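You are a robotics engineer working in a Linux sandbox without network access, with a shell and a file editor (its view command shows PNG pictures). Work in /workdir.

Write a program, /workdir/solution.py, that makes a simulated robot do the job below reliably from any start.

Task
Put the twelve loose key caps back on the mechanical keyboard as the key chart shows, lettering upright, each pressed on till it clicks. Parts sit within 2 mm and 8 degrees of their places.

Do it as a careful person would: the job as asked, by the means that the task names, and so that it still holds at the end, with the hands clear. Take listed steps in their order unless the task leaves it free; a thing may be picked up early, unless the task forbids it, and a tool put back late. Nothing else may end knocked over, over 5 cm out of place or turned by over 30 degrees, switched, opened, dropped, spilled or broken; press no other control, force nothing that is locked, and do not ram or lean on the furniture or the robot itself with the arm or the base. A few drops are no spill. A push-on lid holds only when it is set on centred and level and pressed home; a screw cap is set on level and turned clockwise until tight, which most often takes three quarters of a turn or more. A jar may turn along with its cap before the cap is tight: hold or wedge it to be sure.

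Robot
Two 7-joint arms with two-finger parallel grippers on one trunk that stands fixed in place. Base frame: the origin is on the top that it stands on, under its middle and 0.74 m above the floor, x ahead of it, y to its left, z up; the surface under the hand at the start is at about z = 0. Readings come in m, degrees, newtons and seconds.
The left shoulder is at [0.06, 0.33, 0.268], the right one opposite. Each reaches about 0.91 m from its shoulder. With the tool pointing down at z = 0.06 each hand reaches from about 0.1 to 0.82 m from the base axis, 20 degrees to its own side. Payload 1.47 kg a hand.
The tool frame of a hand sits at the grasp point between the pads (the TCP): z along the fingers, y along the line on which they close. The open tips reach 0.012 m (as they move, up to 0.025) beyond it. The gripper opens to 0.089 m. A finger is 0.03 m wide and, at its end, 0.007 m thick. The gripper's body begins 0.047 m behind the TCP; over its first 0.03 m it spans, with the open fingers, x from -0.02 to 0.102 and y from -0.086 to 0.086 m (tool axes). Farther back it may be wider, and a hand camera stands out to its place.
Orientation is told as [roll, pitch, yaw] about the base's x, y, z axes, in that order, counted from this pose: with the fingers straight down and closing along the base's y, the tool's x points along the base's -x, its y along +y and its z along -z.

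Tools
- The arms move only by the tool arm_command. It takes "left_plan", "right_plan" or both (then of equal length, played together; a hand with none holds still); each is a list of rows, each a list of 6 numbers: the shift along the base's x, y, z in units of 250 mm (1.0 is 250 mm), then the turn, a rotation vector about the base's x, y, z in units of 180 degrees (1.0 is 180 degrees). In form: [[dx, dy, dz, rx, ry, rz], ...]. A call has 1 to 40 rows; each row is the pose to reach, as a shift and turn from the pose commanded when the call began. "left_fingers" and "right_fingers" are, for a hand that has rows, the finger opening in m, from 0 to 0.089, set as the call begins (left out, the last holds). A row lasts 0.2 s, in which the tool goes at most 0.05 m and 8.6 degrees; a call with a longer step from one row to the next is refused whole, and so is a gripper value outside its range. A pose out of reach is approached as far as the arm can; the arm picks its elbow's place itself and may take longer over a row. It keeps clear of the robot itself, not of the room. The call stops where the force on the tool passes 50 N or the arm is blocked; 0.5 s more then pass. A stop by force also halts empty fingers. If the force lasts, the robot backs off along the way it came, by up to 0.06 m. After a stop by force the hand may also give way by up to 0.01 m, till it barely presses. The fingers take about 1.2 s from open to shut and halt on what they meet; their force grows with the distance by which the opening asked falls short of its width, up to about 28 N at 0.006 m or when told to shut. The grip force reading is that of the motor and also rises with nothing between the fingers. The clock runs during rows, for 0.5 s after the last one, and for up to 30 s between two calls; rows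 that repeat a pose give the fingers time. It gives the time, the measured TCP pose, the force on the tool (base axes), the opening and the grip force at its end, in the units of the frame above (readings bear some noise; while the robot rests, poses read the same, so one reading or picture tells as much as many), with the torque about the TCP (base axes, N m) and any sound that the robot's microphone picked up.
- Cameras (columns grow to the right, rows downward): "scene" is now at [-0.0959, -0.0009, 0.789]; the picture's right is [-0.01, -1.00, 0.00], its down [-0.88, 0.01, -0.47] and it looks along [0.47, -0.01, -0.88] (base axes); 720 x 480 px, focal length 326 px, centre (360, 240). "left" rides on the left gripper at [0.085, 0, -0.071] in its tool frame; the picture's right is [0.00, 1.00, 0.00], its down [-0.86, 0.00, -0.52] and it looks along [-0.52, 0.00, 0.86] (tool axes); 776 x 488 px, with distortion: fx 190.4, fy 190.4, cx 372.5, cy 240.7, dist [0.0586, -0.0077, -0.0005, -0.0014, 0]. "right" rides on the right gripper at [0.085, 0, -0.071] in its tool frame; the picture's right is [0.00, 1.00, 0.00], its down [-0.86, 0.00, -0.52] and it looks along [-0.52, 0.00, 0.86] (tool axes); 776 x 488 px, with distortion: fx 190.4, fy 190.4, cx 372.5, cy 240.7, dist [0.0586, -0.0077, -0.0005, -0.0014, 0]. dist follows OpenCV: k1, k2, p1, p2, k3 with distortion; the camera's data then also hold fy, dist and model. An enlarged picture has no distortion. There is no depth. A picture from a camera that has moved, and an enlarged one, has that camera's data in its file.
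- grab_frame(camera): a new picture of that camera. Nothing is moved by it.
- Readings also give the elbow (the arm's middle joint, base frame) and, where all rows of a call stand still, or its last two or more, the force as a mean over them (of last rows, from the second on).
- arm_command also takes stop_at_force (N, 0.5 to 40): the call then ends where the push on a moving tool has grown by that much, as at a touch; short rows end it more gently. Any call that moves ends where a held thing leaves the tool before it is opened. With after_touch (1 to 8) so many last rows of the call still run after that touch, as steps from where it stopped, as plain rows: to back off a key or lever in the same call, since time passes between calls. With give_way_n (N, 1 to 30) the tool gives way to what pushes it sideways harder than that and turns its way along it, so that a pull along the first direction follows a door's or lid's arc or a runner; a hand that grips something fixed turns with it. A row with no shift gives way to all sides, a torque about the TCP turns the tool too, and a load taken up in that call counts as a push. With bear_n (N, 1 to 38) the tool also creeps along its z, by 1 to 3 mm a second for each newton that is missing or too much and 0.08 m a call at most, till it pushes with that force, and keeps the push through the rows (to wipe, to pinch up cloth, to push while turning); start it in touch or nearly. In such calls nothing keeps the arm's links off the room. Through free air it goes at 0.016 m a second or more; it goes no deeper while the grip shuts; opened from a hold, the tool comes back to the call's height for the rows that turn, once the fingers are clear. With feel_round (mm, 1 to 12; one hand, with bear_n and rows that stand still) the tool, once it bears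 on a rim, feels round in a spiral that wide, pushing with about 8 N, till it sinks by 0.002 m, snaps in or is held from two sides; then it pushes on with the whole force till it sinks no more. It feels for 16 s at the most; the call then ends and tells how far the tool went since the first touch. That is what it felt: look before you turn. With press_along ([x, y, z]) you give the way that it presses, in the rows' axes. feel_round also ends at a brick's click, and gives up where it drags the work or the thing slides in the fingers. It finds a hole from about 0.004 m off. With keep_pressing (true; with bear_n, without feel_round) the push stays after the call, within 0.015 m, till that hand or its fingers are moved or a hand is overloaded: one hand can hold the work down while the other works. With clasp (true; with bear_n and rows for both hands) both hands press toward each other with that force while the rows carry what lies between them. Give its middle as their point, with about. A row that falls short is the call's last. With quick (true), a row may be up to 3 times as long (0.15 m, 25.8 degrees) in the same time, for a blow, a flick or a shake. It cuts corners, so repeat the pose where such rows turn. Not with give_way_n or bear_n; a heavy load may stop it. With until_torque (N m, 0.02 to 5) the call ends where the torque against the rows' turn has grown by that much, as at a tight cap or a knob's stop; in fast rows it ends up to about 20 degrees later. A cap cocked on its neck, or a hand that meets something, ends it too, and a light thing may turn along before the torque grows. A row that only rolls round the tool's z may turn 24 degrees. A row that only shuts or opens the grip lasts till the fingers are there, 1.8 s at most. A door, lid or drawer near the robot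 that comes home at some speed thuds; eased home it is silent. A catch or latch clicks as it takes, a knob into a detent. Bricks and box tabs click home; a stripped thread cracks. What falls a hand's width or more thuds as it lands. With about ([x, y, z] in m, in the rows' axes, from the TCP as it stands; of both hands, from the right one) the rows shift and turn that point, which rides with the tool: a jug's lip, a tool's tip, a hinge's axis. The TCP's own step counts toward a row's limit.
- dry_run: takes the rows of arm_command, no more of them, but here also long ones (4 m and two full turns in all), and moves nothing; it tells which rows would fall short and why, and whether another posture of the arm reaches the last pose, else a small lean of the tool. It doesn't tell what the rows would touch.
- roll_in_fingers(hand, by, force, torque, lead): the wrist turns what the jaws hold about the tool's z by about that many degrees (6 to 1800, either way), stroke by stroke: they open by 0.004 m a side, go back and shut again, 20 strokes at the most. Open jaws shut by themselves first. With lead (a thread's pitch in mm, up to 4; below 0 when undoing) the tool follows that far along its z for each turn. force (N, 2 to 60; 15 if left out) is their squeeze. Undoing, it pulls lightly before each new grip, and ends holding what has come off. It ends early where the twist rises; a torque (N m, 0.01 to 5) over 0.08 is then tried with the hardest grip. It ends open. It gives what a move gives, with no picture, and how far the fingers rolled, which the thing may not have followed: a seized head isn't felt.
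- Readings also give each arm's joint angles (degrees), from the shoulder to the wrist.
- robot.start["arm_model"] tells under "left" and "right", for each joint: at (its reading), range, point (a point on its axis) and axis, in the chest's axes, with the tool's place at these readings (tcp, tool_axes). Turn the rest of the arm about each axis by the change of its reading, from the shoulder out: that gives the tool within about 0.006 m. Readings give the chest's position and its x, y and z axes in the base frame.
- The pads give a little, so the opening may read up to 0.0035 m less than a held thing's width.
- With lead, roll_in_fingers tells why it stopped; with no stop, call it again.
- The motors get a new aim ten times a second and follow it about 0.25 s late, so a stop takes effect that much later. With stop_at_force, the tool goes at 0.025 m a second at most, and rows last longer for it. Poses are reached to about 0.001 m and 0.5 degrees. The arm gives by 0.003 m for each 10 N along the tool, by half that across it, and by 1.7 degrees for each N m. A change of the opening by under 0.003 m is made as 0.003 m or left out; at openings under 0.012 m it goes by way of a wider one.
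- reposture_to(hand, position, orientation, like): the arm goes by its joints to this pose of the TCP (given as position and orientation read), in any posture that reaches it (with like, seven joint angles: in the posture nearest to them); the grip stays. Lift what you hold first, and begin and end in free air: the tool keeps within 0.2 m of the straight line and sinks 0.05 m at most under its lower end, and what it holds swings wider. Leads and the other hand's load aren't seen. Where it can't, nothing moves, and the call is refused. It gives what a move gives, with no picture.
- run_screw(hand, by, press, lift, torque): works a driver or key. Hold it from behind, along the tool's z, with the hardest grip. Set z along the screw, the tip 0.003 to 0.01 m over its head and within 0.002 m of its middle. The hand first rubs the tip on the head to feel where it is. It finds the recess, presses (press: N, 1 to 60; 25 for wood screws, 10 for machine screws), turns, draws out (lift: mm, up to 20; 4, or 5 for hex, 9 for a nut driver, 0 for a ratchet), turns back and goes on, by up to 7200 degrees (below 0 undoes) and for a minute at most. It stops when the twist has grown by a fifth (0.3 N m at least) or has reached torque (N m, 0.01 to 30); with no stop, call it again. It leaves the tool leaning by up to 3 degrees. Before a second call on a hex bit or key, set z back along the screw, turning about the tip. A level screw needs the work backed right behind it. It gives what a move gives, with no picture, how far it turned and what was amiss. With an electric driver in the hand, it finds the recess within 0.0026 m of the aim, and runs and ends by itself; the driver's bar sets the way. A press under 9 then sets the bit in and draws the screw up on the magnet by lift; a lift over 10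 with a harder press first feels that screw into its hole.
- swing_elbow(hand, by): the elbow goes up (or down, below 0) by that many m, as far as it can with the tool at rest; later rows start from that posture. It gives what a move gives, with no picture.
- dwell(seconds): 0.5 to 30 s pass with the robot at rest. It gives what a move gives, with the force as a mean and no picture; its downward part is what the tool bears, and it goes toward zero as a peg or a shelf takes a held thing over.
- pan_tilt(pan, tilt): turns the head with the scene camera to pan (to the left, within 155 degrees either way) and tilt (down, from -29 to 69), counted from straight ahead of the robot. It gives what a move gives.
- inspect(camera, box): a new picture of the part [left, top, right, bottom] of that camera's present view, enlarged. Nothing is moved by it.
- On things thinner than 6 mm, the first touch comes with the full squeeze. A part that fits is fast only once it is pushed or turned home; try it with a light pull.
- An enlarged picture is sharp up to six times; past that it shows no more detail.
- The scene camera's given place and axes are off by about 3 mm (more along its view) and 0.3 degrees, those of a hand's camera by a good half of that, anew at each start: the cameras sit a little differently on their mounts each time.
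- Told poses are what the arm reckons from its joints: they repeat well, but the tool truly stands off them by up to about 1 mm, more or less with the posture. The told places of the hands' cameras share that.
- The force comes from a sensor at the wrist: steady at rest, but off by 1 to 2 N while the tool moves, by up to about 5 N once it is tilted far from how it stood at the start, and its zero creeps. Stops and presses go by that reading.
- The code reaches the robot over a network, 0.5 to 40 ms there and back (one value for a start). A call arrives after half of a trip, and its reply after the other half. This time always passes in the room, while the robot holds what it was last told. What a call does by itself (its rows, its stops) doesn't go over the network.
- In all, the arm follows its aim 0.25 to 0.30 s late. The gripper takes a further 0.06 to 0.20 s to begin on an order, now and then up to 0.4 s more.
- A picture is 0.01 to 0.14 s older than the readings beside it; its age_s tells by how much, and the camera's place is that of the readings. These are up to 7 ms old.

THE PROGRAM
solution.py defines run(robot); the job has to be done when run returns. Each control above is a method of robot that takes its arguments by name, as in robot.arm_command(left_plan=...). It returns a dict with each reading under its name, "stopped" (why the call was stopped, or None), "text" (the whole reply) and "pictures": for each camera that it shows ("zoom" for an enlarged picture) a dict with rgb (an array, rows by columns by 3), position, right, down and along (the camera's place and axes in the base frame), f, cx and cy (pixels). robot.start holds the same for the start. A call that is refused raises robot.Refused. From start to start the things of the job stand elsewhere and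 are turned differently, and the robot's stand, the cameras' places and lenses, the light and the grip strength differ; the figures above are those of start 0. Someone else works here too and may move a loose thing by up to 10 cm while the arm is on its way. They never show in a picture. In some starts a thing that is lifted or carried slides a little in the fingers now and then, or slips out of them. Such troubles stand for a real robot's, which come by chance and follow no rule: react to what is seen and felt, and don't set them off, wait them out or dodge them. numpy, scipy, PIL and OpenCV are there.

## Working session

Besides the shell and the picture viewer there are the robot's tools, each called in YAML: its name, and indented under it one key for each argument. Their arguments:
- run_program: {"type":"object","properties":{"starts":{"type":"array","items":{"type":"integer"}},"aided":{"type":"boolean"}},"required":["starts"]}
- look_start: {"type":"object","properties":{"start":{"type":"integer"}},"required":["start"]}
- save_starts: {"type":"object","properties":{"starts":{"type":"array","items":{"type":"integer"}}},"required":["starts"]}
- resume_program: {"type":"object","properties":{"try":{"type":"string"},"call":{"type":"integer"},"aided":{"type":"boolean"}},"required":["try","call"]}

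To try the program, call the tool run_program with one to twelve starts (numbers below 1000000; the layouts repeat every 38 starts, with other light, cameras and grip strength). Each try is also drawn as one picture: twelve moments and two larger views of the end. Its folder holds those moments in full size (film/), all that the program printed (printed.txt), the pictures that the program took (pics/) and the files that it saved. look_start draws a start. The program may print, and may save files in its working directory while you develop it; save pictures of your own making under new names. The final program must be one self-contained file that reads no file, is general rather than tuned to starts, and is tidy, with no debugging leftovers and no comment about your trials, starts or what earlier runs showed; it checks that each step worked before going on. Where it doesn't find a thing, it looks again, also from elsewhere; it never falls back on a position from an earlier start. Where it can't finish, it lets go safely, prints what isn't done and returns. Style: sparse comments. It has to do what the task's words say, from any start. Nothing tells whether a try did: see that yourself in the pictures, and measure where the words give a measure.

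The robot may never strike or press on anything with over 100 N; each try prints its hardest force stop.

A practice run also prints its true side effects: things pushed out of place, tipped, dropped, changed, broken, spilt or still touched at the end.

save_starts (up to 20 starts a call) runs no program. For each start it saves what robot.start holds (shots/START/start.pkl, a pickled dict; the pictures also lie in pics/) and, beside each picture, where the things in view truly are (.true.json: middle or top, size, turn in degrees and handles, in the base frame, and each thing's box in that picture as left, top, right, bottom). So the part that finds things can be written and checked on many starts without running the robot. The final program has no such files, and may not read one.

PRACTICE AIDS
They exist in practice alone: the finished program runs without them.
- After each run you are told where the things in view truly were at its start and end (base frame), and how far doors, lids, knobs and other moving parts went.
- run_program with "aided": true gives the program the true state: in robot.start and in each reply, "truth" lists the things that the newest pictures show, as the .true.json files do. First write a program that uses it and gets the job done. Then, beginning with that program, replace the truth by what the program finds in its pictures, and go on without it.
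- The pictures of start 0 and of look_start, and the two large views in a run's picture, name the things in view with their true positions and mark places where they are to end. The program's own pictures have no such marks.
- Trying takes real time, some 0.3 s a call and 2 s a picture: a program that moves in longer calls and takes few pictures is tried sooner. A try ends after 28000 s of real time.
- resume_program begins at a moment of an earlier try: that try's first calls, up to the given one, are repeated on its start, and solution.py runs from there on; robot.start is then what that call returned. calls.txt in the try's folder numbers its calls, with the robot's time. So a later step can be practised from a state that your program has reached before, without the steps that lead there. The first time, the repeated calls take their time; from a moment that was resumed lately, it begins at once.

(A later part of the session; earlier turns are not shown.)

```bash
cd /workdir && sed -n 1,330p src/p9_job.py
```

```text
# ---------------------------------------------------------------- the job

CAMERAS = ("scene",) + HANDS
NUDGES = np.array([(0, 0, 0), (1.4, 0, 0), (-1.4, 0, 0), (0, 1.4, 0), (0, -1.4, 0), (2.6, 0, 0), (-2.6, 0, 0)]) / 1000
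ON_STEM = 0.0036  # a cap that stays higher than this over its seat has missed the stem
EMPTY = 0.005  # shut fingers that stand closer than this hold nothing
LIKELY = 0.43  # an outline that matches better than this is taken for a cap
MOST_STEPS, MOST_TROUBLES, MOST_ROUNDS, MOST_TRIES, MOST_FISHING = 300, 60, 3, 21, 6


class Job:
    def __init__(self, robot):
        self.rig, self.room = Rig(robot), Room()
        self.caps, self.seated, self.held = [], set(), None
        self.tints, self.calibration = {}, dict.fromkeys(HANDS, 0.0)
        self.parked, self.visit, self.barred, self.trails = set(), None, [], {hand: [] for hand in HANDS}
        self.stale, self.surveyed = True, None
        self.reference, self.stray, self.fished = None, None, 0
        self.dismissed, self.lookouts, self.rounds, self.loss = [], [], 0, None

    # -- moving about

    def parking(self, hand):
        return PARK * self.rig.arms[hand].sign

    def space(self, hand, width, but=None, planned=True):
        """What this arm has to keep clear of: for a plan, the other arm counts as parked."""
        rig, other = self.rig, OTHER[hand]
        body = rig.body(other, self.parking(other) if planned else rig.joints(other))
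        caps = [cap.pose.world(TOP / 2) for cap in self.caps if cap is not but and cap.score > LIKELY]
        return Space(rig.arms[hand], self.room, width, body, caps, laden=not planned and self.holds(hand),
                     barred=[visit for visit in self.barred if visit.hand == hand])

    def holds(self, hand):
        return self.held is not None and self.held.hand == hand

    def check(self, stopped):
        if self.held and stopped:
            self.rig.grip(self.held.hand, 0)
        if self.held and self.rig.width(self.held.hand) < EMPTY:
            self.loss, self.held = self.rig.pose(self.held.hand).p, None
            note("  DROP at", self.loss, stopped, self.rig.state.get("heard"))
            raise Slip("a cap slipped out of the fingers")
        if stopped:
            raise Trouble(stopped)

    def travel(self, hand, q, goal=None):
        rig, arm = self.rig, self.rig.arms[hand]
        space, start = self.space(hand, rig.width(hand), planned=False), rig.joints(hand)
        route = space.route(start, q, 0.02) or space.route(start, q, 0.012, self.trails[hand])
        if route is None:
            raise Trouble(f"no clear way for the {hand} arm")
        self.parked.discard(hand)
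        legs = [leg for a, b in zip([start] + route, route) for leg in arm.legs(a, b)]
        for leg in legs:
            self.trails[hand] = [rig.joints(hand)] + self.trails[hand][:24]
            self.check(rig.reposture(hand, leg, goal if leg is legs[-1] else None))
        note("  travel", hand, len(route), len(legs), "off", np.abs(rig.joints(hand) - q).max().round(1), "t", rig.state["t"])

    def park(self, hand):
        if hand not in self.parked:
            self.travel(hand, self.parking(hand))
            self.parked.add(hand)

    def approach(self, visit):
        self.park(OTHER[visit.hand])
        self.visit = visit
        self.travel(visit.hand, visit.q, visit.above)
        if not self.rig.reaches(visit.hand, visit.goal):
            raise Trouble(f"the {visit.hand} hand cannot go on from there")

    def nearest(self, options):
        return min(options, key=lambda visit: visit.cost + effort(self.rig.joints(visit.hand), visit.q))

    def open_to(self, hand, opening):
        if abs(self.rig.width(hand) - opening) > 0.002:
            self.rig.grip(hand, opening)

    def back_off(self):
        """Lifts the working hand clear; only a cap that is known to be held goes with it."""
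        rig = self.rig
        for hand in set(HANDS) - self.parked:
            if not self.holds(hand) and rig.width(hand) > EMPTY:
                rig.grip(hand, max(RELEASE, rig.width(hand) + 0.004 * (rig.width(hand) < OPEN - 0.002)))
            tool = rig.pose(hand)
            clear = self.room.to_things(tool.world(UP * TIP)) > 0.025 and tool.world(UP * TIP)[2] > 0.025
            if not clear:
                rig.move(hand, standing_off(tool), step=0.008, stop_at_force=6)
            if not self.holds(hand):
                self.open_to(hand, OPEN)

    # -- looking round

    def sight(self, name):
        view = self.rig.look(name)
        if name not in self.tints:
            self.tints[name] = desk_tint(view)
        return Sight(view, self.tints[name], self.rig.balls())

    def calibrate(self, hand):
        rig = self.rig
        tool, width = rig.pose(hand), rig.width(hand)
        if self.calibration[hand] < 0.95 and width < 0.04:
            error, share = camera_error(rig.look_at(hand, tool.world(finger_outline(width)[0])), tool, width)
            if share > max(self.calibration[hand], 0.6):
                rig.mounts[hand].p += error @ tool.R
                self.calibration[hand] = share
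                note("  mount", hand, rig.mounts[hand].p * 1000, share)

    def begin(self):
        rig = self.rig
        rig.turn_head(0, 62)
        for hand in HANDS:
            self.check(rig.shift(hand, UP * max(0.36 - rig.pose(hand).p[2], 0), rest=4, fingers=OPEN))
        measure_desk(self.room, [self.sight("scene")])

    def survey(self):
        """Maps the desk with all cameras, the arms parked."""
        room = self.room
        for hand in HANDS:
            self.park(hand)
            self.open_to(hand, OPEN)
            self.calibrate(hand)
        sights = {name: self.sight(name) for name in CAMERAS}
        everywhere = list(sights.values())
        measure_desk(room, everywhere)
        keyboard = find_keyboard([sight.view for sight in everywhere], self.seated)
        if keyboard is None:
            self.rig.turn_head(*np.random.default_rng().uniform([-30, 45], [30, 69]))
            raise Trouble("the keyboard is not in view")
        if self.surveyed is None or not keyboard.near(self.surveyed, 0.003, 1):
            room.keyboard = self.surveyed = keyboard
        find_chart(room, everywhere)
        map_clutter(room, everywhere)
        self.read_spots(sights)
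        note("survey", keyboard.p, keyboard.yaw, room.chart is not None, sorted((c.number or 0, round(float(c.score), 2)) for c in self.caps))
        self.watch_keyboard()
        self.stale = False

    def read_spots(self, sights):
        """Brings the list of caps up to date with these sights, reading each in an enlarged picture."""
        def bare(point):
            return any(sight.bare(grid(span(0.006, 0.003), span(0.006, 0.003)) + point) for sight in sights.values())

        self.caps = [cap for cap in self.caps if not bare(cap.pose.world(TOP / 2))]
        spots = {name: sight.spots(self.room) for name, sight in sights.items()}
        for point in np.concatenate(list(spots.values())):
            known = self.dismissed + [cap.pose.p for cap in self.caps]
            if not any(norm(point[:2] - other[:2]) < 0.016 for other in known) and not bare(point):
                self.caps.append(Cap(Pose.flat(*point[:2], 0)))
        for name, sight in sights.items():
            views = []
            for cap in self.caps:
                middle = cap.pose.world(TOP)
                shown = (norm(spots[name] - middle) < 0.016).any() and sight.view.grain(middle) < 0.0052
                if cap.score > 0.93 or not shown:
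                    continue
                around = grid(span(0.016, 0.016), span(0.016, 0.016)) + middle
                view = next((view for view in views if view.shows(around).all()), None)
                if view is None:
                    views.append(view := self.rig.look_at(name, around))
                reading = read_cap(view, Pose.flat(*middle[:2], 0), 0.008)
                if reading:
                    self.identify(cap, reading, min(reading.score + min(reading.lead, 0.04), 1))
                if cap.tilt is None and (outline := match_outline(view, cap, 0.008)).score > cap.score:
                    cap.pose, cap.score = outline.pose, min(outline.score, 0.7)

    def identify(self, cap, reading, score):
        """Takes a reading for this cap, unless there is a better one of it or of that number."""
        rivals = [other for other in self.caps if other is cap or other.number == reading.number]
        if reading.number in self.seated or any(other.score > score for other in rivals):
            return
        for other in rivals:
            other.doubt()
        cap.pose, cap.number, cap.tilt, cap.score = reading.pose, reading.number, UPRIGHT, score

    def unaccounted(self):
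        return len(NUMBERS) - len(self.seated) - sum(cap.tilt is not None for cap in self.caps)

    @staticmethod
    def likely(cap):
        """Whether this is a spot that looks like a cap and has yet to be examined."""
        return cap.tilt is None and cap.score > LIKELY and cap.tries < 4

    def watch_keyboard(self):
        """Looks for a cap on the keyboard, by what has changed since all caps were accounted for."""
        keyboard, rig = self.room.keyboard, self.rig
        corners = keyboard.world(grid(span(0.19, 0.19), span(0.08, 0.08), KEY_TOP))
        views = {name: rig.look_at(name, corners) for name in CAMERAS if rig.camera(name).shows(corners).all()}
        self.stray = None
        if self.reference is None or self.unaccounted() <= 0:
            self.reference = views, set(self.seated)
        elif self.fished < MOST_FISHING:
            before, seated = self.reference
            self.stray = find_stray([Change(before[name], views[name], keyboard, self.seated - seated)
                                     for name in views if name in before], self.seated)
            note("  stray", self.stray, list(views))

    def search(self):
        """Looks over the desk from the next lookout; when none is left, everything is looked at afresh."""
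        room = self.room
        while self.lookouts:
            point = self.lookouts.pop(0)
            poses = [Pose(point, Grip(side).tool().R) for side in SIDES]
            if options := [visit for hand in HANDS for visit in visits(hand, self.space(hand, OPEN), poses)]:
                visit = self.nearest(options)
                note("lookout", point, visit.hand)
                self.approach(visit)
                self.read_spots({visit.hand: self.sight(visit.hand)})
                note("  sees", sorted((c.number or 0, round(float(c.score), 2)) for c in self.caps))
                return
        points = room.cells()[::32, ::32].reshape(-1, 3) + np.append(np.random.default_rng().uniform(0, 0.16, 2), 0.22)
        points = points[room.on_desk(points, 0.05)]
        middle = room.keyboard.world([0, CASE[1] / 2, 0]) if self.loss is None else self.loss
        self.lookouts = list(points[np.argsort(norm(points - middle))])
        self.caps, self.dismissed, self.barred, self.stale = [], [], [], True
        self.rounds, self.fished = self.rounds + 1, 0

    # -- choosing what to do

    def neighbours(self, number):
        """The sides on which a cap stands right next to this one's slot."""
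        return [side for side in (-1, 1) if number + side in self.block_mates(number)]

    def block_mates(self, number):
        return {other for other in self.seated | {PRINT_KEY} if group(other) == group(number)}

    def leaves_gap(self, number):
        return bool(self.block_mates(number)) and not self.neighbours(number)

    def useful_grips(self, number, tilt):
        """Grips for seating a cap, in which the wide pads keep off a seated neighbour, or for rolling it over."""
        if number:
            offset = 0.005 * sum(self.neighbours(number))
            return [Grip(0, offset=offset), Grip(180, offset=-offset)]
        return flip_grips(tilt) if tilt else []

    def picks(self, hand, cap, grips, thorough=False):
        """(grip, visit) for each way to take this cap with one of these grips."""
        found = []
        for opening in {grip.opening for grip in grips}:
            alike = [grip for grip in grips if grip.opening == opening]
            poses = [cap.pose * grip.tool() for grip in alike]
            eyes = np.array([standing_off(pose).world(self.rig.mounts[hand].p) for pose in poses])
            in_view = unblocked(eyes, cap.pose.world(TOP / 2), self.room)
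            for visit in visits(hand, self.space(hand, opening, but=cap), poses, thorough=thorough):
                visit.cost += 400 * (not in_view[visit.index])
                found.append((alike[visit.index], visit))
        return found

    def seats(self, hand, number, tools):
        """Visits to a cap's slot for these poses of the tool in the cap's axes."""
        poses = [(slot_pose(self.room.keyboard, number) * tool).shifted(UP * 0.012) for tool in tools]
        return visits(hand, self.space(hand, RELEASE), poses, rise=STAND_OFF - 0.012)

    def direct_plans(self, hand, cap):
        """(cost, cap, grip, visit) for taking this cap straight to its slot, or for rolling it over."""
        grips, start = self.useful_grips(cap.number, cap.tilt), self.rig.joints(hand)
        picks = self.picks(hand, cap, grips)
        seats = self.seats(hand, cap.number, [grip.tool() for grip in grips]) if picks and cap.number else None
        return [(pick.cost + onward_cost(pick, pick.index, seats) + 0.5 * effort(start, pick.q)
                 + 120 * (hand in self.parked), cap, grip, pick) for grip, pick in picks]

    def other_plans(self, cap):
        """Plans for taking this cap to where it can be gripped better."""
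        plans = []
        for level, (grips, enough) in enumerate(zip(OTHER_GRIPS, (200, 450, np.inf))):
            plans += [(visit.cost + grip.cost + 0.3 * effort(self.rig.joints(hand), visit.q), cap, grip, visit)
                      for hand in HANDS for grip, visit in self.picks(hand, cap, grips, level > 0)]
            if any(plan[0] < enough for plan in plans):
                break
        if not plans:
            cap.tries += MOST_TRIES // 3
        return plans

    def rank(self, cap):
        """Fallen caps come first, doubtful spots last; a cap that makes trouble waits for the others."""
        if cap.number:
            first = 2.5 * self.leaves_gap(cap.number)
        elif cap.tilt is not None:
            first = -2
        else:
            first = -1 if self.likely(cap) and self.unaccounted() > 0 else 6 - cap.score
        return first + cap.tries // 4

    def choose(self):
        """The next cap, its grip and the visit that picks it up."""
        ranks = {cap: self.rank(cap) for cap in self.caps if cap.tries < MOST_TRIES}
        for rank in sorted(set(ranks.values())):
            caps = [cap for cap in ranks if ranks[cap] == rank]
            plans = [plan for cap in caps for hand in HANDS for plan in self.direct_plans(hand, cap) if plan[0] < 700]
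            for cap in caps:
                plans = plans or self.other_plans(cap)
            if plans:
                return min(plans, key=lambda plan: plan[0])[1:]
        return None

    # -- picking up and putting down

    def examine(self, hand, cap):
        """Finds out from just above what lies there, and how; false if nothing does."""
        def legible(reading):
            return reading and (reading.score > 0.88 and reading.lead > 0.02
                                or reading.score > 0.8 and reading.number == cap.number)

        view = self.rig.look_at(hand, cap.pose.world(TOP))
        reading = read_cap(view, cap.pose, 0.009)
        if not legible(reading):
            outline = match_outline(view, cap, 0.022)
            note("  outline", outline.tilt, round(float(outline.score), 2), ((outline.pose.p - cap.pose.p) * 1000).round(1), round(outline.pose.yaw))
            if outline.score < LIKELY:
                return False
            reading = read_cap(view, outline.pose, 0.004)
            if not legible(reading):
                cap.pose, cap.number, cap.tilt, cap.score, reading = outline.pose, None, outline.tilt, 1, None
        if reading:
            note("  examine", f"{reading.number} {reading.score:.3f} {reading.lead:.3f} "
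                 f"{((reading.pose.p - cap.pose.p) * 1000).round(1)} {wrap(reading.pose.yaw - cap.pose.yaw):.1f}")
            self.identify(cap, reading, 1)
        self.caps = [other for other in self.caps if other is cap or norm(other.pose.p - cap.pose.p) > 0.014]
        return True

    def pick(self, cap, grip, visit):
        """Takes the cap if it lies as planned; otherwise it stays, to be planned for anew."""
        rig, hand, expected = self.rig, visit.hand, (cap.number, cap.tilt)
        cap.tries += 1
        self.open_to(hand, grip.opening)
        self.approach(visit)
```

```bash
cd /workdir && sed -n 330,630p src/p9_job.py
```

```text
        self.approach(visit)
        self.calibrate(hand)
        if not self.examine(hand, cap):
            self.caps.remove(cap)
            self.dismissed.append(cap.pose.p)
            self.read_spots({hand: self.sight(hand)})
            if cap.tilt is not None and self.unaccounted() > 0:
                raise Trouble("a cap is not where it was")
            return
        at = cap.pose * grip.tool()
        if ((cap.number, cap.tilt) != expected or not at.near(visit.goal, 0.008, 10)
                or self.space(hand, grip.opening, but=cap).gripper([at])[0] < -0.002):
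            return
        number = cap.number
        cap.doubt()
        self.grasp(hand, at, -at.R[:, 2])
        if grip.flips:
            pose = FLIPS[grip.lean].tool().inverse()
        else:
            pose = rig.pose(hand).inverse() * (cap.pose * Pose.flat(0, 0, grip.skew))
        hold = Hold(hand, number, pose, cap.tries)
        if number and (seen := self.look_in_hand(hold)):
            hold.pose, hold.square = seen, abs(seen.R[1, 1]) > 0.99 and seen.R[2, 2] < -0.99
        self.caps.remove(cap)
        self.lift(hold, standing_off(at))

    def grasp(self, hand, at, outward):
        rig, near = self.rig, at.shifted(0.02 * outward)
        self.check(rig.move(hand, near, step=0.012))
        self.check(rig.settle(hand, near, 0.0005))
        touched = rig.shift(hand, at.p - near.p, step=0.004, stop_at_force=6)
        if touched and norm(rig.pose(hand).p - at.p) > 0.0025:
            raise Trouble(touched)
        if not touched:
            self.check(rig.settle(hand, at, 0.0005))
        rig.grip(hand, 0)
        self.check(rig.state["stopped"])
        note("  gripped", rig.width(hand), rig.state[hand + "_grasp_force"], ((rig.pose(hand).p - at.p) * 1000).round(1), bool(touched))
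        if not EMPTY < rig.width(hand) < 0.027:
            raise Trouble("no cap is between the fingers")

    def lift(self, hold, goal):
        """Lifts what the fingers hold, unless it is fast."""
        stopped = self.rig.move(hold.hand, goal, step=0.005, stop_at_force=8)
        if not stopped or "left the tool" in stopped:
            self.held = hold
        self.check(stopped)

    def fish(self):
        """Takes a stray cap off the keyboard, or presses it home if it stands on its own stem."""
        room, foot = self.room, self.stray
        grips = fishing_grips(foot, self.seated)
        variety = np.random.default_rng().uniform(0, 100 * self.fished, len(grips))
        self.stray, self.fished = None, self.fished + 1
        poses = [(room.keyboard * tool).shifted(UP * 0.02) for _, _, tool in grips]
        options = [visit for hand in HANDS
                   for visit in visits(hand, self.space(hand, 0.038), poses, rise=0.025, thorough=len(poses) < 30)]
        for visit in options:
            visit.cost += grips[visit.index][0] + variety[visit.index]
        if not options:
            raise Trouble("a cap on the keyboard is out of reach")
        visit = self.nearest(options)
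        hand, (_, opening, tool) = visit.hand, grips[visit.index]
        note("fish", foot, hand, opening, tool.world(UP * TIP), rotvec(tool.R @ TOOL_DOWN).round(), round(grips[visit.index][0]), round(visit.cost))
        self.open_to(hand, opening)
        self.approach(visit)
        number = int(nearest_slots(foot[None])[0][0])
        self.look_at_row(hand, number)
        if self.fished % 2 and number not in self.seated and self.on_slot(hand, number):
            return self.press_home(hand, number)
        self.grasp(hand, room.keyboard * tool, UP)
        side = Pose(tool.p, tool.R @ TOOL_DOWN).yaw
        self.lift(Hold(hand, None, tool.inverse() * Pose(foot, turn("z", side))), visit.above)

    def look_in_hand(self, hold):
        """How the cap sits in the fingers, by its legend; None if that doesn't show."""
        tool = self.rig.pose(hold.hand)
        guess = tool * hold.pose
        reading = read_cap(self.rig.look_at(hold.hand, guess.world(TOP)), guess, 0.007)
        note("  in hand", *([reading.number, round(reading.score, 3), "p", (tool.local(reading.pose.p) * 1000).round(1),
             "r", rotvec(tool.R.T @ reading.pose.R @ hold.pose.R.T).round(1)[2]] if reading else []), "w", self.rig.width(hold.hand))
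        if reading is None or reading.score < 0.8 or reading.number != hold.number:
            return None
        return tool.inverse() * reading.pose

    def put_down(self):
        rig, hold, hand = self.rig, self.held, self.held.hand
        visit, place = self.resting_place(hold)
        self.approach(visit)
        self.check(rig.move(hand, visit.goal.shifted(UP * 0.02), step=0.012))
        self.let_go(visit.goal.shifted(-UP * 0.008))
        note("  put down", place.p, place.yaw, ((rig.pose(hand).p - visit.goal.p) * 1000).round(1))
        self.caps.append(Cap(place, hold.number, 0.7, UPRIGHT if hold.number else None, hold.tries))
        self.check(rig.move(hand, visit.above, step=0.01))

    def let_go(self, lowest):
        """Lowers the held cap till it has twice been felt to rest, and opens the fingers."""
        for _ in range(2):
            self.rig.move(self.held.hand, lowest, step=0.0015, stop_at_force=3)
        self.rig.grip(self.held.hand, OPEN)
        self.held = None

    def resting_place(self, hold):
        """A free place on the desk from which the held cap can go straight to its slot, or be rolled over."""
        rig, room, hand = self.rig, self.room, hold.hand
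        points = room.cells()[::6, ::6].reshape(-1, 3)
        free = room.on_desk(points, 0.08) & (room.to_things(points) > 0.05) & (norm(points) > 0.15)
        for other, distance in ([(cap.pose.p, 0.05) for cap in self.caps]
                                + [(arm.shoulder * [1, 1, 0], 0.2) for arm in rig.arms.values()]):
            free &= norm(points - other) > distance
        points = points[free]
        goal = slot_pose(room.keyboard, hold.number).p if hold.number else room.keyboard.p
        points = points[np.argsort(norm(points - rig.pose(hand).p) + 0.7 * norm(points - goal))]
        tools = [grip.tool() for grip in self.useful_grips(hold.number, ON_SIDE)]
        seats = {taker: hold.number and self.seats(taker, hold.number, tools) for taker in HANDS}
        for batch in np.array_split(points[:160], 20):
            places = [Pose.flat(*point[:2], yaw) for point in batch[::2] for yaw in range(0, 360, 30)]
            puts = visits(hand, self.space(hand, OPEN), [place * hold.pose.inverse() for place in places],
                          rise=STAND_OFF, thorough=hold.pose.R[2, 2] > -0.9)
            takes, onward = [place * tool for place in places for tool in tools], np.full(len(places), np.inf)
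            for taker in HANDS:
                for pick in visits(taker, self.space(taker, OPEN), takes):
                    index, grip = divmod(pick.index, len(tools))
                    cost = pick.cost + onward_cost(pick, grip, seats[taker]) + 100 * (taker != hand)
                    onward[index] = min(onward[index], cost)
            costs = [put.cost + effort(rig.joints(hand), put.q) + onward[put.index] for put in puts]
            if costs and np.isfinite(min(costs)):
                put = puts[np.argmin(costs)]
                return put, places[put.index]
        raise Trouble("no free place to put a cap down")

    # -- seating

    def carry(self):
        """Takes the held cap to its slot, or to where it can be gripped better."""
        hold = self.held
        if hold.square and (seats := self.seats(hold.hand, hold.number, [hold.pose.inverse()])):
            self.approach(self.nearest(seats))
            hold.square = False
            self.seat()
        else:
            self.put_down()

    def look_at_row(self, hand, number):
        """Refines the keyboard's pose by the stems round this slot; true if its own stem is among them."""
        rig, room = self.rig, self.room
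        for _ in range(3):
            stem = slot_pose(room.keyboard, number).p
            below = np.r_[rig.camera(hand).eye.p[:2], SLIDER_Z]
            view = rig.look_at(hand, [stem + 0.2 * (stem - below), below + 0.3 * (below - stem)])
            fit = fit_row(view, room.keyboard, set(NUMBERS) - self.seated)
            if fit is None:
                break
            note("  row", sorted(map(int, fit[1])), ((slot_pose(fit[0], number).p - stem) * 1000).round(1), round(fit[0].p[2] * 1000, 1), round(fit[0].yaw, 2))
            room.keyboard, numbers = fit
            if norm(slot_pose(room.keyboard, number).p - stem) < 0.0015:
                return number in numbers
        return False

    def seat(self):
        """Sets the held cap on its stem; it stays in the hand if it has slid or finds no stem."""
        rig, hold, hand = self.rig, self.held, self.held.hand
        offset = hold.pose.inverse().p[0]
        rubbed = sum(side * offset > -0.004 for side in self.neighbours(hold.number))
        for nudge in NUDGES:
            if not self.look_at_row(hand, hold.number):
                raise Trouble(f"the stem for F{hold.number} does not show")
            slot = slot_pose(self.room.keyboard, hold.number)
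            home = slot.shifted(slot.R @ nudge) * hold.pose.inverse()
            self.check(rig.move(hand, home.shifted(UP * 0.02), step=0.012))
            self.check(rig.settle(hand, home.shifted(UP * 0.02), 0.0005))
            seen = self.look_in_hand(hold)
            steady = seen is not None and seen.near(hold.pose, 0.0008, 3)
            note("  seat", hold.number, "nb", self.neighbours(hold.number), "rubbed", rubbed, "nudge", nudge[:2] * 1000, steady)
            clicked, height = self.push(hand, home, 7 + 9 * rubbed, 30) if steady else (False, np.inf)
            if clicked or -0.004 < height < ON_STEM:
                rig.grip(hand, RELEASE)
                self.held = None
                self.check(rig.move(hand, home.shifted(UP * STAND_OFF), step=0.01))
                return self.confirm(hand, hold.number) if clicked else self.press_home(hand, hold.number)
            self.check(rig.move(hand, home.shifted(UP * STAND_OFF), step=0.006, stop_at_force=5))
            if not steady:
                break

    def push(self, hand, home, probe, most):
        """Presses down in small steps till it clicks; gives whether it did, and the height left over home."""
        rig = self.rig
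        start = home.shifted(UP * 0.009)
        self.check(rig.shift(hand, start.p - rig.pose(hand).p, step=0.004, stop_at_force=5))
        self.check(rig.settle(hand, start, 0.0003))
        zero, clicked = rig.force(hand), False
        for _ in range(24):
            force, off = rig.force(hand) - zero, rig.pose(hand).p - home.p
            note("    ", clicked, (off * 1000).round(1), force.round(1), rig.width(hand))
            if clicked or force[2] > (probe if off[2] > ON_STEM else most) or off[2] < -0.004:
                break
            aside = 0.0001 * force if force[2] > 2 else -0.6 * off
            wedged = force[2] > 7 and norm(force[:2]) > 3.5 and off[2] > 0.0015
            stopped = rig.shift(hand, np.r_[aside[:2], 0.001 if wedged else -0.0015], step=0.001, rest=1)
            clicked = "snap" in str(rig.state.get("heard"))
            if stopped:
                break
        rig.move(hand, rig.pose(hand), step=0.003)
        return clicked, off[2]

    def on_slot(self, hand, number):
        """Whether this cap stands upright on its stem, home or not."""
        slot = slot_pose(self.room.keyboard, number).shifted(UP * 0.001)
        reading = read_cap(self.rig.look_at(hand, slot.world(TOP)), slot, 0.005)
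        note("  on slot", reading and f"{reading.number} {reading.score:.3f} {(slot.local(reading.pose.p) * 1000).round(1)} {wrap(reading.pose.yaw - slot.yaw):.1f}")
        return reading is not None and reading.number == number and reading.pose.near(slot, 0.0035, 8)

    def confirm(self, hand, number):
        if not self.on_slot(hand, number):
            raise Trouble(f"F{number} is not on its stem")
        self.seated.add(number)
        self.caps = [cap for cap in self.caps if cap.number != number]

    def press_home(self, hand, number):
        """Presses a cap that stands on its stem with an edge of the shut fingertips."""
        rig = self.rig
        turns = [turn("z", side) @ TOOL_DOWN @ turn("y", lean) for side in (0, 180) for lean in (10, -10)]
        tools = [Pose(TOP - R @ [-0.0145 * np.sign(R[2, 0]), 0, TIP - 0.0007], R) for R in turns]
        options = self.seats(hand, number, tools)
        if not options or not self.on_slot(hand, number):
            raise Trouble(f"F{number} cannot be pressed home")
        visit = self.nearest(options)
        rig.grip(hand, 0)
        self.approach(visit)
        clicked, height = self.push(hand, slot_pose(self.room.keyboard, number) * tools[visit.index], 12, 41)
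        self.check(rig.move(hand, visit.above, step=0.01))
        rig.grip(hand, OPEN)
        if not clicked and height > 0.001:
            raise Trouble(f"F{number} does not click")
        self.confirm(hand, number)

    # -- the whole job

    def step(self):
        if self.unaccounted() <= 0:
            self.stray = None
        if self.room.desk is None:
            self.begin()
        elif self.held:
            self.carry()
        elif self.stale:
            self.survey()
        elif self.stray is not None and self.unaccounted() > sum(map(self.likely, self.caps)):
            self.fish()
        elif plan := self.choose():
            note(f"F{plan[0].number}", plan[0].tilt, plan[0].pose.p, round(plan[0].pose.yaw), *vars(plan[1]).values(), plan[2].hand, plan[2].q.round(), round(plan[2].cost))
            self.pick(*plan)
        else:
            self.search()

    def attempt(self, action, *arguments):
        """Runs an action; after trouble the hand backs off and the desk is due to be surveyed."""
        self.visit = None
        try:
            action(*arguments)
            return True
        except (Trouble, self.rig.robot.Refused) as trouble:
            print(trouble)
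            if isinstance(trouble, Slip):
                self.dismissed, self.lookouts, self.rounds, self.fished = [], [], 0, 0
            elif self.visit:
                self.barred.append(self.visit)
        self.stale = True
        self.back_off()
        return False

    def finish(self):
        if self.held and not self.attempt(self.put_down) and self.held:
            hand = self.held.hand
            self.let_go(self.rig.pose(hand).shifted(-UP * self.rig.pose(hand).p[2]))
            self.back_off()
        for hand in HANDS:
            self.attempt(self.park, hand)
        missing = ", ".join(f"F{number}" for number in NUMBERS if number not in self.seated)
        print(f"Not done: {missing} not on the keyboard." if missing else "All twelve caps are on.")

    def run(self):
        troubles = 0
        for _ in range(MOST_STEPS):
            if len(self.seated) == len(NUMBERS) or troubles > MOST_TROUBLES or self.rounds > MOST_ROUNDS:
                break
            troubles += not self.attempt(self.step)
        self.finish()


def run(robot):
    Job(robot).run()
```

```bash
cd /workdir && cat src/p6_close.py src/p7_lost.py; cat build.sh; cat dev/at.py dev/seq.py
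```

```text
# ---------------------------------------------------------------- close looks with a hand's camera

# Outline of a finger in mm, y from its pad: end, end, outward.
FINGER_EDGES = [
    ((14.4, 3, 24.4), (14.4, 6.6, 24.4), (0, 0, 1.5)),
    ((14.4, 7.5, 22.6), (14.4, 7.5, 7.6), (0, 1, 0)),
    ((14.4, 8.2, 5.8), (14.4, 10.4, 5.8), (0, 0, 1.5)),
    ((14.4, 11.5, 3.6), (14.4, 11.5, -3.4), (0, 1, 0)),
    ((10.4, 0, 24.1), (-7.6, 0, 24.1), (0, -1, 0)),
]


def finger_outline(width):
    """Points on both fingers' edges and their outward directions, in the tool's axes."""
    points = np.concatenate([np.linspace(a, b, 8) for a, b, _ in FINGER_EDGES]) / 1000 + [0, width / 2, 0]
    outward = np.repeat([edge[2] for edge in FINGER_EDGES], 8, 0)
    return np.r_[points, points * [1, -1, 1]], np.r_[outward, outward * [1, -1, 1]]


def camera_error(view, tool, width):
    """How far the camera stands from its supposed place, by the fingers, and the share of their outline seen."""
    points, outward = finger_outline(width)
    points, outward, error = tool.world(points), outward @ tool.R.T, np.zeros(3)
    for reach, step, gap, gain in ((0.008, 0.0008, 0.0007, 3), (0.001, 0.0002, 0.0002, 0.3),
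                                   (0.0002, 0.00005, 0.00012, 0.3)):
        errors = error + np.array(list(itertools.product(span(reach, step), repeat=3)))
        seen = points - errors[:, None]
        dark = view.shade(points - error - 0.001 * outward).mean() + 10
        contrast = (view.shade(seen + gap * outward) - view.shade(seen - gap * outward)) / dark
        best = np.tanh(gain * contrast).sum(1).argmax()
        error = errors[best]
    return error, (contrast[best] > 0.08).mean()


def slot_pose(keyboard, number):
    return keyboard * Pose.flat(SLOT_X[number - 1], ROW_Y, 0, SEAT_Z)


def nearest_slots(points):
    """Numbers and middles of the stems that are nearest to these points of the keyboard's axes."""
    index = np.abs(points[:, :1] - SLOT_X).argmin(1)
    return index + 1, np.c_[SLOT_X[index], np.tile([ROW_Y, SLIDER_Z], (len(index), 1))]


def find_stems(view, keyboard):
    """Middles of the red switch stems that show along the F row, in the keyboard's axes."""
    cell = float(np.clip(view.grain(keyboard.world([0, ROW_Y, SLIDER_Z])), 0.0002, 0.0003))
    local = grid(span(0.17, cell), span(0.025, cell) + ROW_Y, SLIDER_Z)
    points = keyboard.world(local)
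    rgb = cv2.GaussianBlur(view.sample(points).astype(np.float32), (0, 0), 1)
    shown = view.shows(points)
    red = (rgb[..., 0] - np.maximum(rgb[..., 1], rgb[..., 2]) > 0.25 * rgb[..., 0] + 4) & shown
    red = cv2.morphologyEx(red.astype(np.uint8), cv2.MORPH_CLOSE, disc(round(0.001 / cell)))
    labels, _ = ndimage.label(ndimage.binary_fill_holes(red))
    cut = set(labels[cv2.erode(shown.astype(np.uint8), disc(1), borderValue=0) == 0])
    stems = []
    for label, box in enumerate(ndimage.find_objects(labels), 1):
        blob = local[box][labels[box] == label]
        if label not in cut and 28e-6 < len(blob) * cell ** 2 < 90e-6 and 0.006 < np.ptp(blob[:, 0]) < 0.013:
            stems.append(blob.mean(0))
    return np.reshape(stems, (-1, 3))


def fit_row(view, keyboard, empty):
    """The keyboard's pose by the stems in view, and the numbers of their slots; None if they don't fit."""
    stems = find_stems(view, keyboard)
    rays = keyboard.world(stems) - view.eye.p
    steep = norm(rays[:, :2]) < -0.85 * rays[:, 2]
    stems, rays = stems[steep], rays[steep]
    numbers, slots = nearest_slots(stems)
    if not len(stems) or not set(numbers) <= set(empty) or norm(stems - slots).max() > 0.008:
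        return None
    pivot = Pose(slots.mean(0) * [1, 1, 0], np.eye(3))

    def moved(x):
        return keyboard * pivot * Pose.flat(x[0] * 0.005, x[1] * 0.005, x[3] * 0.5, x[2] * 0.001) * pivot.inverse()

    def misfit(x):
        to_slots = moved(x).world(slots) - view.eye.p
        return np.r_[(to_slots - rays * to_slots[:, 2:] / rays[:, 2:])[:, :2].ravel() / 0.00015, x]

    fit = least_squares(misfit, np.zeros(4))
    return (moved(fit.x), set(numbers)) if np.abs(fit.fun[:-4]).max() < 6 else None


# ---------------------------------------------------------------- caps that have fallen

@dataclass(eq=False)
class Cap:
    pose: Pose  # on the desk, z up; a cap on its side has its top toward x
    number: int = None
    score: float = 0.0
    tilt: float = None  # None for a spot that may or may not be a cap
    tries: int = 0

    def doubt(self):
        self.number, self.tilt, self.score = None, None, 0.0


@functools.cache
def cap_corners(tilt):
    ring = np.array([(a * x, b * y, 0) for a in (-1, 1) for b in (-1, 1) for x, y in ((1, 0.92), (0.92, 1))]) / 2
    corners = np.r_[ring * CAP_WIDTH, ring * TOP_WIDTH + TOP] @ turn("y", tilt).T
    return corners - [(corners[:, 0].min() + corners[:, 0].max()) / 2, 0, corners[:, 2].min()]


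def silhouette(cells, shape):
    hull = cv2.convexHull(np.rint(cells * 16).astype(np.int32))
    return cv2.fillConvexPoly(np.zeros(shape, np.uint8), hull, 255, cv2.LINE_AA, 4) / np.float32(255)


def match_outline(view, guess, reach):
    """The way of resting whose outline stands out best from the desk, within reach of the guessed cap."""
    cell, half, eye = 0.0003, 55, view.eye.p
    middle = guess.pose.world(TOP / 2)
    screen = Pose(middle, Rotation.align_vectors([middle - eye], [UP])[0].as_matrix())
    steps = span(reach + half * cell, cell)
    blue = view.sample(screen.world(grid(steps, steps)), blueness(view))
    mask = np.clip((np.float32(np.percentile(blue, 75)) - blue - 0.1) / 0.2, 0, 1)
    soft = max(0.0007, 1.5 * view.grain(middle)) / cell
    matches = []
    for tilt, turns in ((UPRIGHT, span(45, 5)), (INVERTED, span(45, 5)), (ON_SIDE, span(180, 5))):
        for by in turns:
            pose = guess.pose * Pose.flat(0, 0, by)
            corners = screen.local(pose.world(cap_corners(tilt)))
            cells = corners[:, :2] / (1 + corners[:, 2:] / norm(middle - eye)) / cell + half
            shape = silhouette(cells, (2 * half + 1,) * 2)
            edge = shape - cv2.GaussianBlur(shape, (0, 0), soft)
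            _, score, _, at = cv2.minMaxLoc(cv2.matchTemplate(mask, edge / edge[edge > 0].sum(), cv2.TM_CCORR))
            ray = screen.world([*steps[np.array(at) + half], 0]) - eye
            shift = eye + ray * (middle[2] - eye[2]) / ray[2] - middle
            expected = tilt == guess.tilt and abs(by) < 8
            matches.append(Cap(pose.shifted(shift), None, score + 0.04 * expected, tilt))
    return max(matches, key=lambda match: match.score)


def keyboard_heights(points, seated):
    """How high the keyboard stands at these points of its own axes."""
    x, y = points[..., 0] / PITCH + 9.125, points[..., 1] / PITCH
    heights = np.where((np.abs(points[..., :2]) < CASE[:2] / 2).all(-1), CASE[2], 0.0)
    off_stem = np.maximum(np.abs(points[..., :1] - SLOT_X).min(-1), np.abs(points[..., 1] - ROW_Y))
    heights[off_stem < 0.0075] = SLIDER_Z
    heights[off_stem < 0.003] = STEM_TOP
    for row, begin, end, _ in key_blocks(seated):
        heights[(x > begin + 0.1) & (x < end - 0.1) & (np.abs(y - row) < 0.4)] = KEY_TOP
    return heights


class Change:
    """For each place on the keyboard, the share of a cap's area that differs between two pictures from one camera."""

    CELL = 0.0005
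    POINTS = grid(span(0.2, CELL), span(0.09, CELL), KEY_TOP)

    def __init__(self, before, now, keyboard, seated_since):
        stems = find_stems(before, keyboard)
        if len(stems):
            keyboard = keyboard.shifted(keyboard.R @ np.median(stems - nearest_slots(stems)[1], 0))
        self.eye, points = keyboard.local(now.eye.p), keyboard.world(self.POINTS)
        old, new = (cv2.GaussianBlur(np.sqrt(view.sample(points, view.gray)), (0, 0), 1.2) for view in (before, now))
        size = new.shape[::-1]
        shift = cv2.phaseCorrelate(old.copy(), new.copy(), cv2.createHanningWindow(size, cv2.CV_32F))[0]
        old = cv2.warpAffine(old, np.c_[np.eye(2), np.clip(shift, -8, 8)], size, borderMode=cv2.BORDER_REPLICATE)
        old *= np.median(new / (old + 0.01))
        apart = np.maximum(new - cv2.dilate(old, disc(1)), cv2.erode(old, disc(1)) - new)
        counts = np.ones_like(old)
        for number in seated_since:
            corners = cap_corners(UPRIGHT) * 1.2 + [SLOT_X[number - 1], ROW_Y, SEAT_Z - 0.001]
            counts *= 1 - silhouette(self.cells(corners), old.shape)
        area = disc(20) / disc(20).sum()
        changed = cv2.filter2D(np.clip(apart / 0.5 - 0.4, 0, 1) * counts, -1, area)
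        self.share = changed / np.maximum(cv2.filter2D(counts, -1, area), 0.7)

    def cells(self, points):
        rays = points - self.eye
        flat = self.eye + rays * (KEY_TOP - self.eye[2]) / rays[..., 2:]
        return np.float32((flat - self.POINTS[0, 0])[..., :2] / self.CELL)


def find_stray(changes, seated):
    """The point on which a cap lies on the keyboard, in the keyboard's axes; None if none shows."""
    changes = [change for change in changes if np.median(change.share) < 0.1]
    points = grid(span(CASE[0] / 2, 0.001), span(CASE[1] / 2, 0.001))
    support = cv2.erode(cv2.dilate(keyboard_heights(points, seated), disc(7)), disc(9))
    best, foot = 0.5, None
    for lift in (0.005, 0.008, 0.011):
        points[..., 2] = support + lift
        votes = [cv2.remap(change.share, change.cells(points), None, cv2.INTER_LINEAR) for change in changes]
        votes = cv2.GaussianBlur(sum(votes, np.zeros_like(support)) / max(len(changes), 2), (0, 0), 2)
        note("   vote", lift, len(changes), votes.max(), points.reshape(-1, 3)[votes.argmax()])
        if votes.max() > best:
            best, foot = votes.max(), points.reshape(-1, 3)[votes.argmax()] - UP * lift
    return foot
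python3 /workdir/dev/build.py "$@"
# pictures taken near a robot time: at.py run t0 t1
import sys,glob,re,cv2,os
sys.path.insert(0,'/workdir/dev')
from mont import mont
def pics(run):
    d=glob.glob(f'/workdir/runs/{run}')[0]
    calls=[l.split() for l in open(d+'/calls.txt') if l[0].isdigit()]
    calls=[c for c in calls if c[3] in ('inspect','grab_frame')]
    files=[f for f in sorted(glob.glob(d+'/pics/*.png'),key=lambda f:int(os.path.basename(f).split('_')[0])) if not os.path.basename(f).startswith('000')]
    return calls,files
if __name__=='__main__':
    ims=[]
    for a in sys.argv[1:]:
        run,t0,t1=a.split(':')
        calls,files=pics(run)
        k=len(files)-len(calls)
        for c,f in zip(calls,files[k:]):
            if float(t0)<=float(c[1])<=float(t1):
                print(c[:2],os.path.basename(f)); im=cv2.imread(f); cv2.putText(im,os.path.basename(f)[:-4],(5,20),0,.7,(0,255,255),2); ims.append(im)
    cv2.imwrite('/tmp/a.png',mont(ims,2 if len(ims)<=4 else 3,None if len(ims)<=4 else (582,366)))
import sys,glob
L=[l.split() for l in open(glob.glob(f'/workdir/runs/{sys.argv[1]}/calls.txt')[0])]
lo,hi=int(sys.argv[2]),int(sys.argv[3])
t=0; line=''
for n,s,_,name in L:
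    d=float(s)-t; t=float(s)
    if not lo<=int(n)<=hi: continue
    if name=='arm_command': line+=' a'
    elif name=='reposture_to':
        if not line.endswith('R'): print(line); line=f'{n} t{t:.0f} '
        line+='R'
    elif name=='inspect': line+='i'
    elif name=='grab_frame': line+='g'
    elif name=='dry_run': line+='d'
    else: line+=' '+name
print(line)
```

View /workdir/runs/058_start202/film.png

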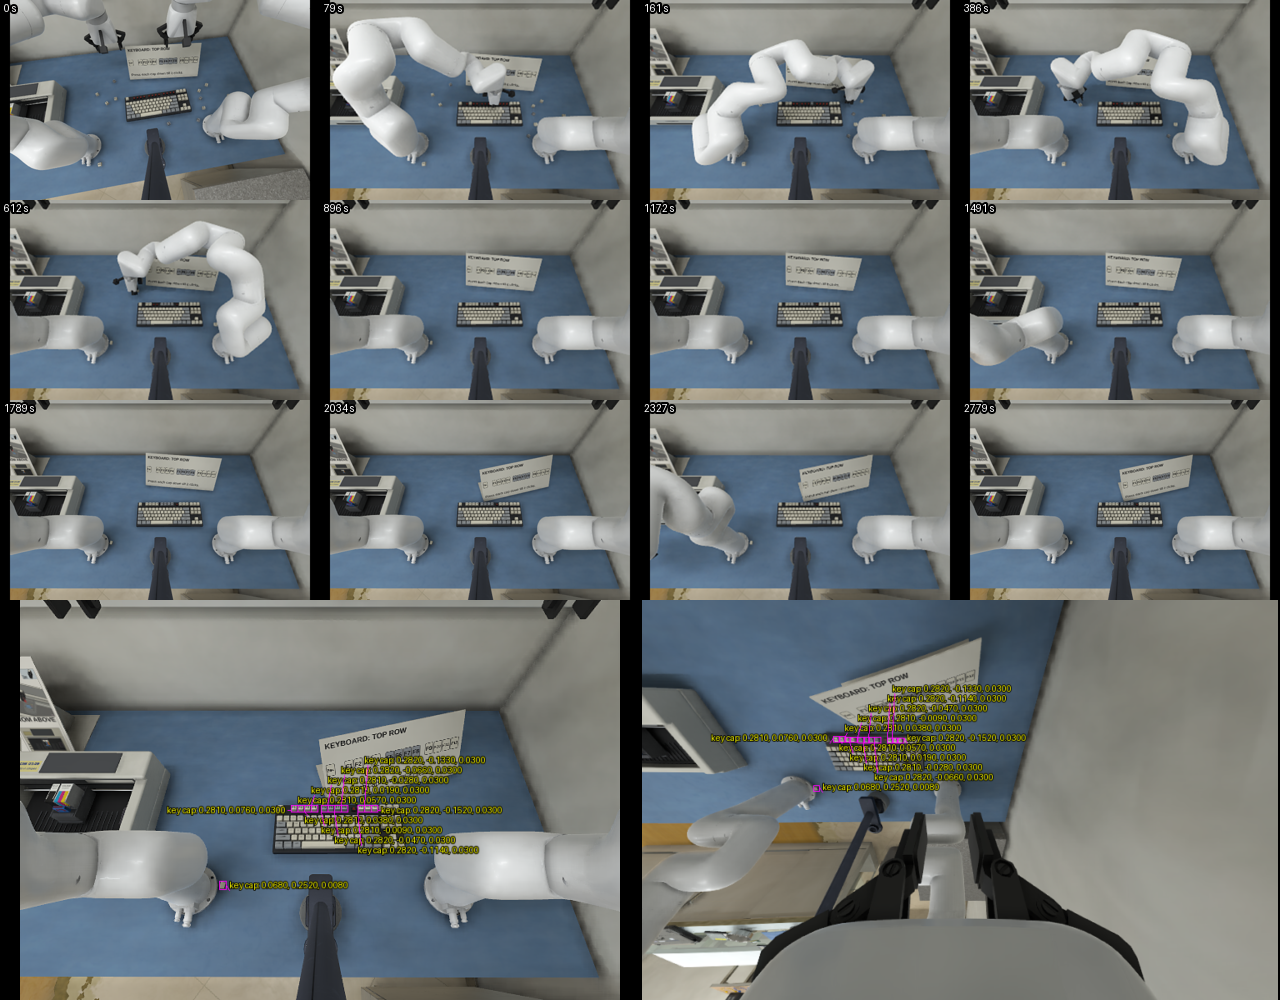

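```bash
cd /workdir && python3 dev/seq.py 058_start202 0 5000 | cut -c1-150 | head -220; ls runs/058_start202/film
```

```text
 pan_tiltg a ag
6 t8 Ri
8 t12 Rigggiiiiiiiiii
23 t18 RRdii a a a a a ai a
36 t30 RRdii ai a a a a a a a a a a a a ai a
58 t50 RRdii a a a a a ai a
71 t63 RRdi a a a ai a a a a a a a a a a a a a ai a
96 t86 Rdii a a a a a ai a
108 t100 RRdi a ai a a a a a a a a a a a a ai a
130 t121 RRdii a a a a a ai a
143 t137 RRdi a ai a
151 t144 RRd a a a a a
159 t156 Rdii a a a a a ai a
171 t168 RRdi ai a a a a a a a a a a a a ai a
192 t187 Rdi a a a a a a a a ai a
206 t201 RRdi a a a ai a a a a a a a a a a a a a ai a
231 t225 RRdi a a a a a a a ai a
245 t240 RRRdi ai a
253 t249 RRd a a a a a
261 t260 Rdi a a ai a
269 t269 RRdi a a a ai a
279 t278 RRd a a a a a
287 t288 Rdi a a a a a a ai a
299 t301 RRdi a a ai a
308 t309 RRd a a a a a
316 t320 Rdi a a ai a
324 t328 RRdi ai a a a a a a a a a a a a a ai
345 t347 RRRdii a a a a a a ai a
360 t365 RRdi ai a a a a a a a a a a a a a ai a
382 t386 Rdi a a a a ai a
392 t398 Rdi a a a ai a a a a a a a a a a a a ai a
415 t420 RRRRdi a a a a a a ai a
430 t437 RRd a a a a a
438 t450 RRdi a a a a a ai a
450 t466 Rdi ai a a a a a a a a a a a ai a
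469 t488 RRRdi a a a a a ai a
482 t504 R a a
485 t508 RRR agggiiiii a
498 t521 RRRdigi
505 t529 RRRRdi a a a a a a a a ai a
522 t548 Rd a a a a a
529 t559 Rdi a a a ai a
538 t569 RRR a a
543 t578 RRgggiiiiii a
555 t587 RRdii a a a a a a a a a a
570 t604 Rd a a a a a a
578 t618 RRdigi a
585 t622 RRdi
589 t625 RRRdi a a a a a a a a a a
604 t647 R a a
607 t651 RRRgggiiiiiiii
621 t660 RRdi
625 t664 RRdi a a a a
633 t675 RRd a a a a a a
642 t691 RRRdigi a
650 t697 RRdi
654 t701 Rdi a a a a a a ai a
666 t716 Rdii a a a ai a a a a a a a a a a a a a a ai a
692 t741 RRRRdi a a a a a a a ai a
708 t760 RRd a a a a a
716 t771 Rdi a a ai a
724 t779 RRdi ai a a a a a a a a a a a a a a ai
746 t800 RR a agggiiiiii a
760 t812 RRRRdigii
769 t820 RRRRRdgiii
779 t832 Rdigi
784 t834 RRRRRRdigii
795 t849 RRRRRdg
802 t861 Rdg
805 t864 Rdg
808 t866 RRdgiiii
816 t871 RRRRRRdig
825 t883 RRRRRRRRRRRRdigi a
842 t904 RRRRRRRRRRdigi
856 t922 RRRRRdgi a
865 t934 RRRdig
871 t939 RRdgi
876 t943 RRRdigi
883 t949 RRdgi a
889 t956 RR a a
893 t961 RR agggiii
902 t971 Rdgi a
907 t975 RRRdigi a
915 t983 RRdigi
921 t986 Rdigi a
927 t1001 RRgggiii
935 t1008 RRdg
939 t1012 Rdg
942 t1014 RRdg
946 t1018 Rdg
949 t1020 RRRdgii a
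957 t1034 RRRRdigii
966 t1042 RRRRRdigi
975 t1053 RRRdig
981 t1058 RRdgii
987 t1064 RRRRRRRdigi
998 t1078 RRRRRRRRRRRRRRdig
1015 t1098 RRRRdgi
1022 t1105 RRRdgii a
1030 t1113 RRRRRdigii a
1041 t1123 RRRRRdigi a
1051 t1134 RRRRdigi a
1060 t1146 RRRdig
1066 t1153 RRdgi a a
1073 t1172 Rgggiiii
1081 t1179 Rdgi
1085 t1182 RRdigi
1091 t1187 RRRdg
1096 t1194 RRRdgii
1103 t1203 RRdigi a
1110 t1208 RRRRdigii
1119 t1218 Rdgi a
1124 t1221 RRdigi a
1131 t1227 RRdig
1136 t1232 RRRdgi a
1143 t1240 RRRdigiii a
1153 t1247 RRdig
1158 t1253 RRRRRRRdg
1167 t1267 RRRdg
1172 t1273 RR agggiiiii a
1184 t1284 RRRRdigi
1192 t1290 RRRRdgiii a
1202 t1302 Rdigi
1207 t1305 RRRRRRRdig
1217 t1320 RRRdgi a
1224 t1328 RRdig
1229 t1334 RRdgiiiiii a
1240 t1341 RRdigii a
1248 t1347 RRdigii a
1256 t1352 RRRRdigi
1264 t1362 RRRRdigii
1273 t1372 Rdigi
1278 t1374 Rdigi a
1284 t1378 RRRdig
1290 t1387 RRRRRRRdgi a
1301 t1404 Rdigi a
1307 t1408 RRdigi
1313 t1413 RRRdg
1318 t1419 Rdgiiiii a
1327 t1423 RRdigi
1333 t1430 RRRRRRRRRdigi
1346 t1446 Rdig a
1351 t1449 RRdigi
1357 t1457 RRRdg
1362 t1464 RRRdgi a
1369 t1472 RRRRdigi a
1378 t1484 RRRdig
1384 t1490 RRRRRdg
1391 t1500 RRdgiiiiii a
1402 t1507 RRRdigi
1409 t1513 RRRRRRdigii a
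1421 t1526 RRRRRRRdig
1431 t1541 RRRRRRRdigi a
1443 t1560 RRRdigii
1451 t1568 RRRdigii
1459 t1576 RRRRRRdig
1468 t1589 RRRdgiii
1476 t1596 RRRRRRdig
1485 t1609 RRRRRRdg
1493 t1620 Rdgiii
1499 t1623 RRRRdig a
1507 t1632 RRRdig
1513 t1638 RRRRRRdig
1522 t1652 RRdg
1526 t1657 RRRdg
1531 t1663 RRRdg
1536 t1671 RRdgii a
1543 t1676 RRdigi
1549 t1680 RRdgii
1555 t1684 RRdigi a
1562 t1688 RRRdig
1568 t1695 RRRRRdgi a
1577 t1708 RRRRRRRdig
1587 t1721 RRRRdg
1593 t1731 Rdgi
1597 t1733 RRdg
1601 t1738 RRRdgi
1607 t1746 RRRRdigi
1615 t1755 RRRRRdg
1622 t1766 RRRRRdgii
1631 t1777 RRRRRRdig
1640 t1787 R a agggiiiii a
1652 t1796 RRRRdigi
1660 t1805 RRRRdgii
1668 t1815 Rdigii a
1675 t1820 RRRRRRRRRRdig a
1689 t1838 RRRRdigi a
1698 t1847 RRdig
1703 t1852 Rdgi
1707 t1856 RRRRdigi
1715 t1864 RRRRRdgi
1723 t1876 Rdi a
1727 t1880 Rdi a a a a a a a a a
1739 t1893 RR a a
1743 t1900 RRgggiiiiiii a
1756 t1911 RRRRdigii
1765 t1920 RRRRRRRdig a
1776 t1935 RRRRRdigiii a
1788 t1947 RRRRRRdigi a
1799 t1962 RRdig
1804 t1968 RRRRRRdigii a
1816 t1982 RRRRdig
1823 t1992 RRdig a
1829 t1998 RRgggiiiiiii a
1842 t2007 RRRRdigii a
1852 t2018 RRdi a a a a a a
1862 t2030 RRRgggiii
1871 t2041 Rdg
1874 t2044 Rdgii
1879 t2049 Rdgi
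1883 t2051 RRdigii
1890 t2054 RRRRRRdigii a
1902 t2069 RRRRR a a
1909 t2084 RRRRRgggiii a
1921 t2100 RRdigiii a
1930 t2107 RRdigi
1936 t2112 Rdigi
1941 t2115 RRRdig
1947 t2121 RRRdgii
1954 t2128 RRdigi
00_0s.png
01_79s.png
02_161s.png
03_386s.png
04_612s.png
05_896s.png
06_1172s.png
07_1491s.png
08_1789s.png
09_2034s.png
10_2327s.png
11_2779s.png
```

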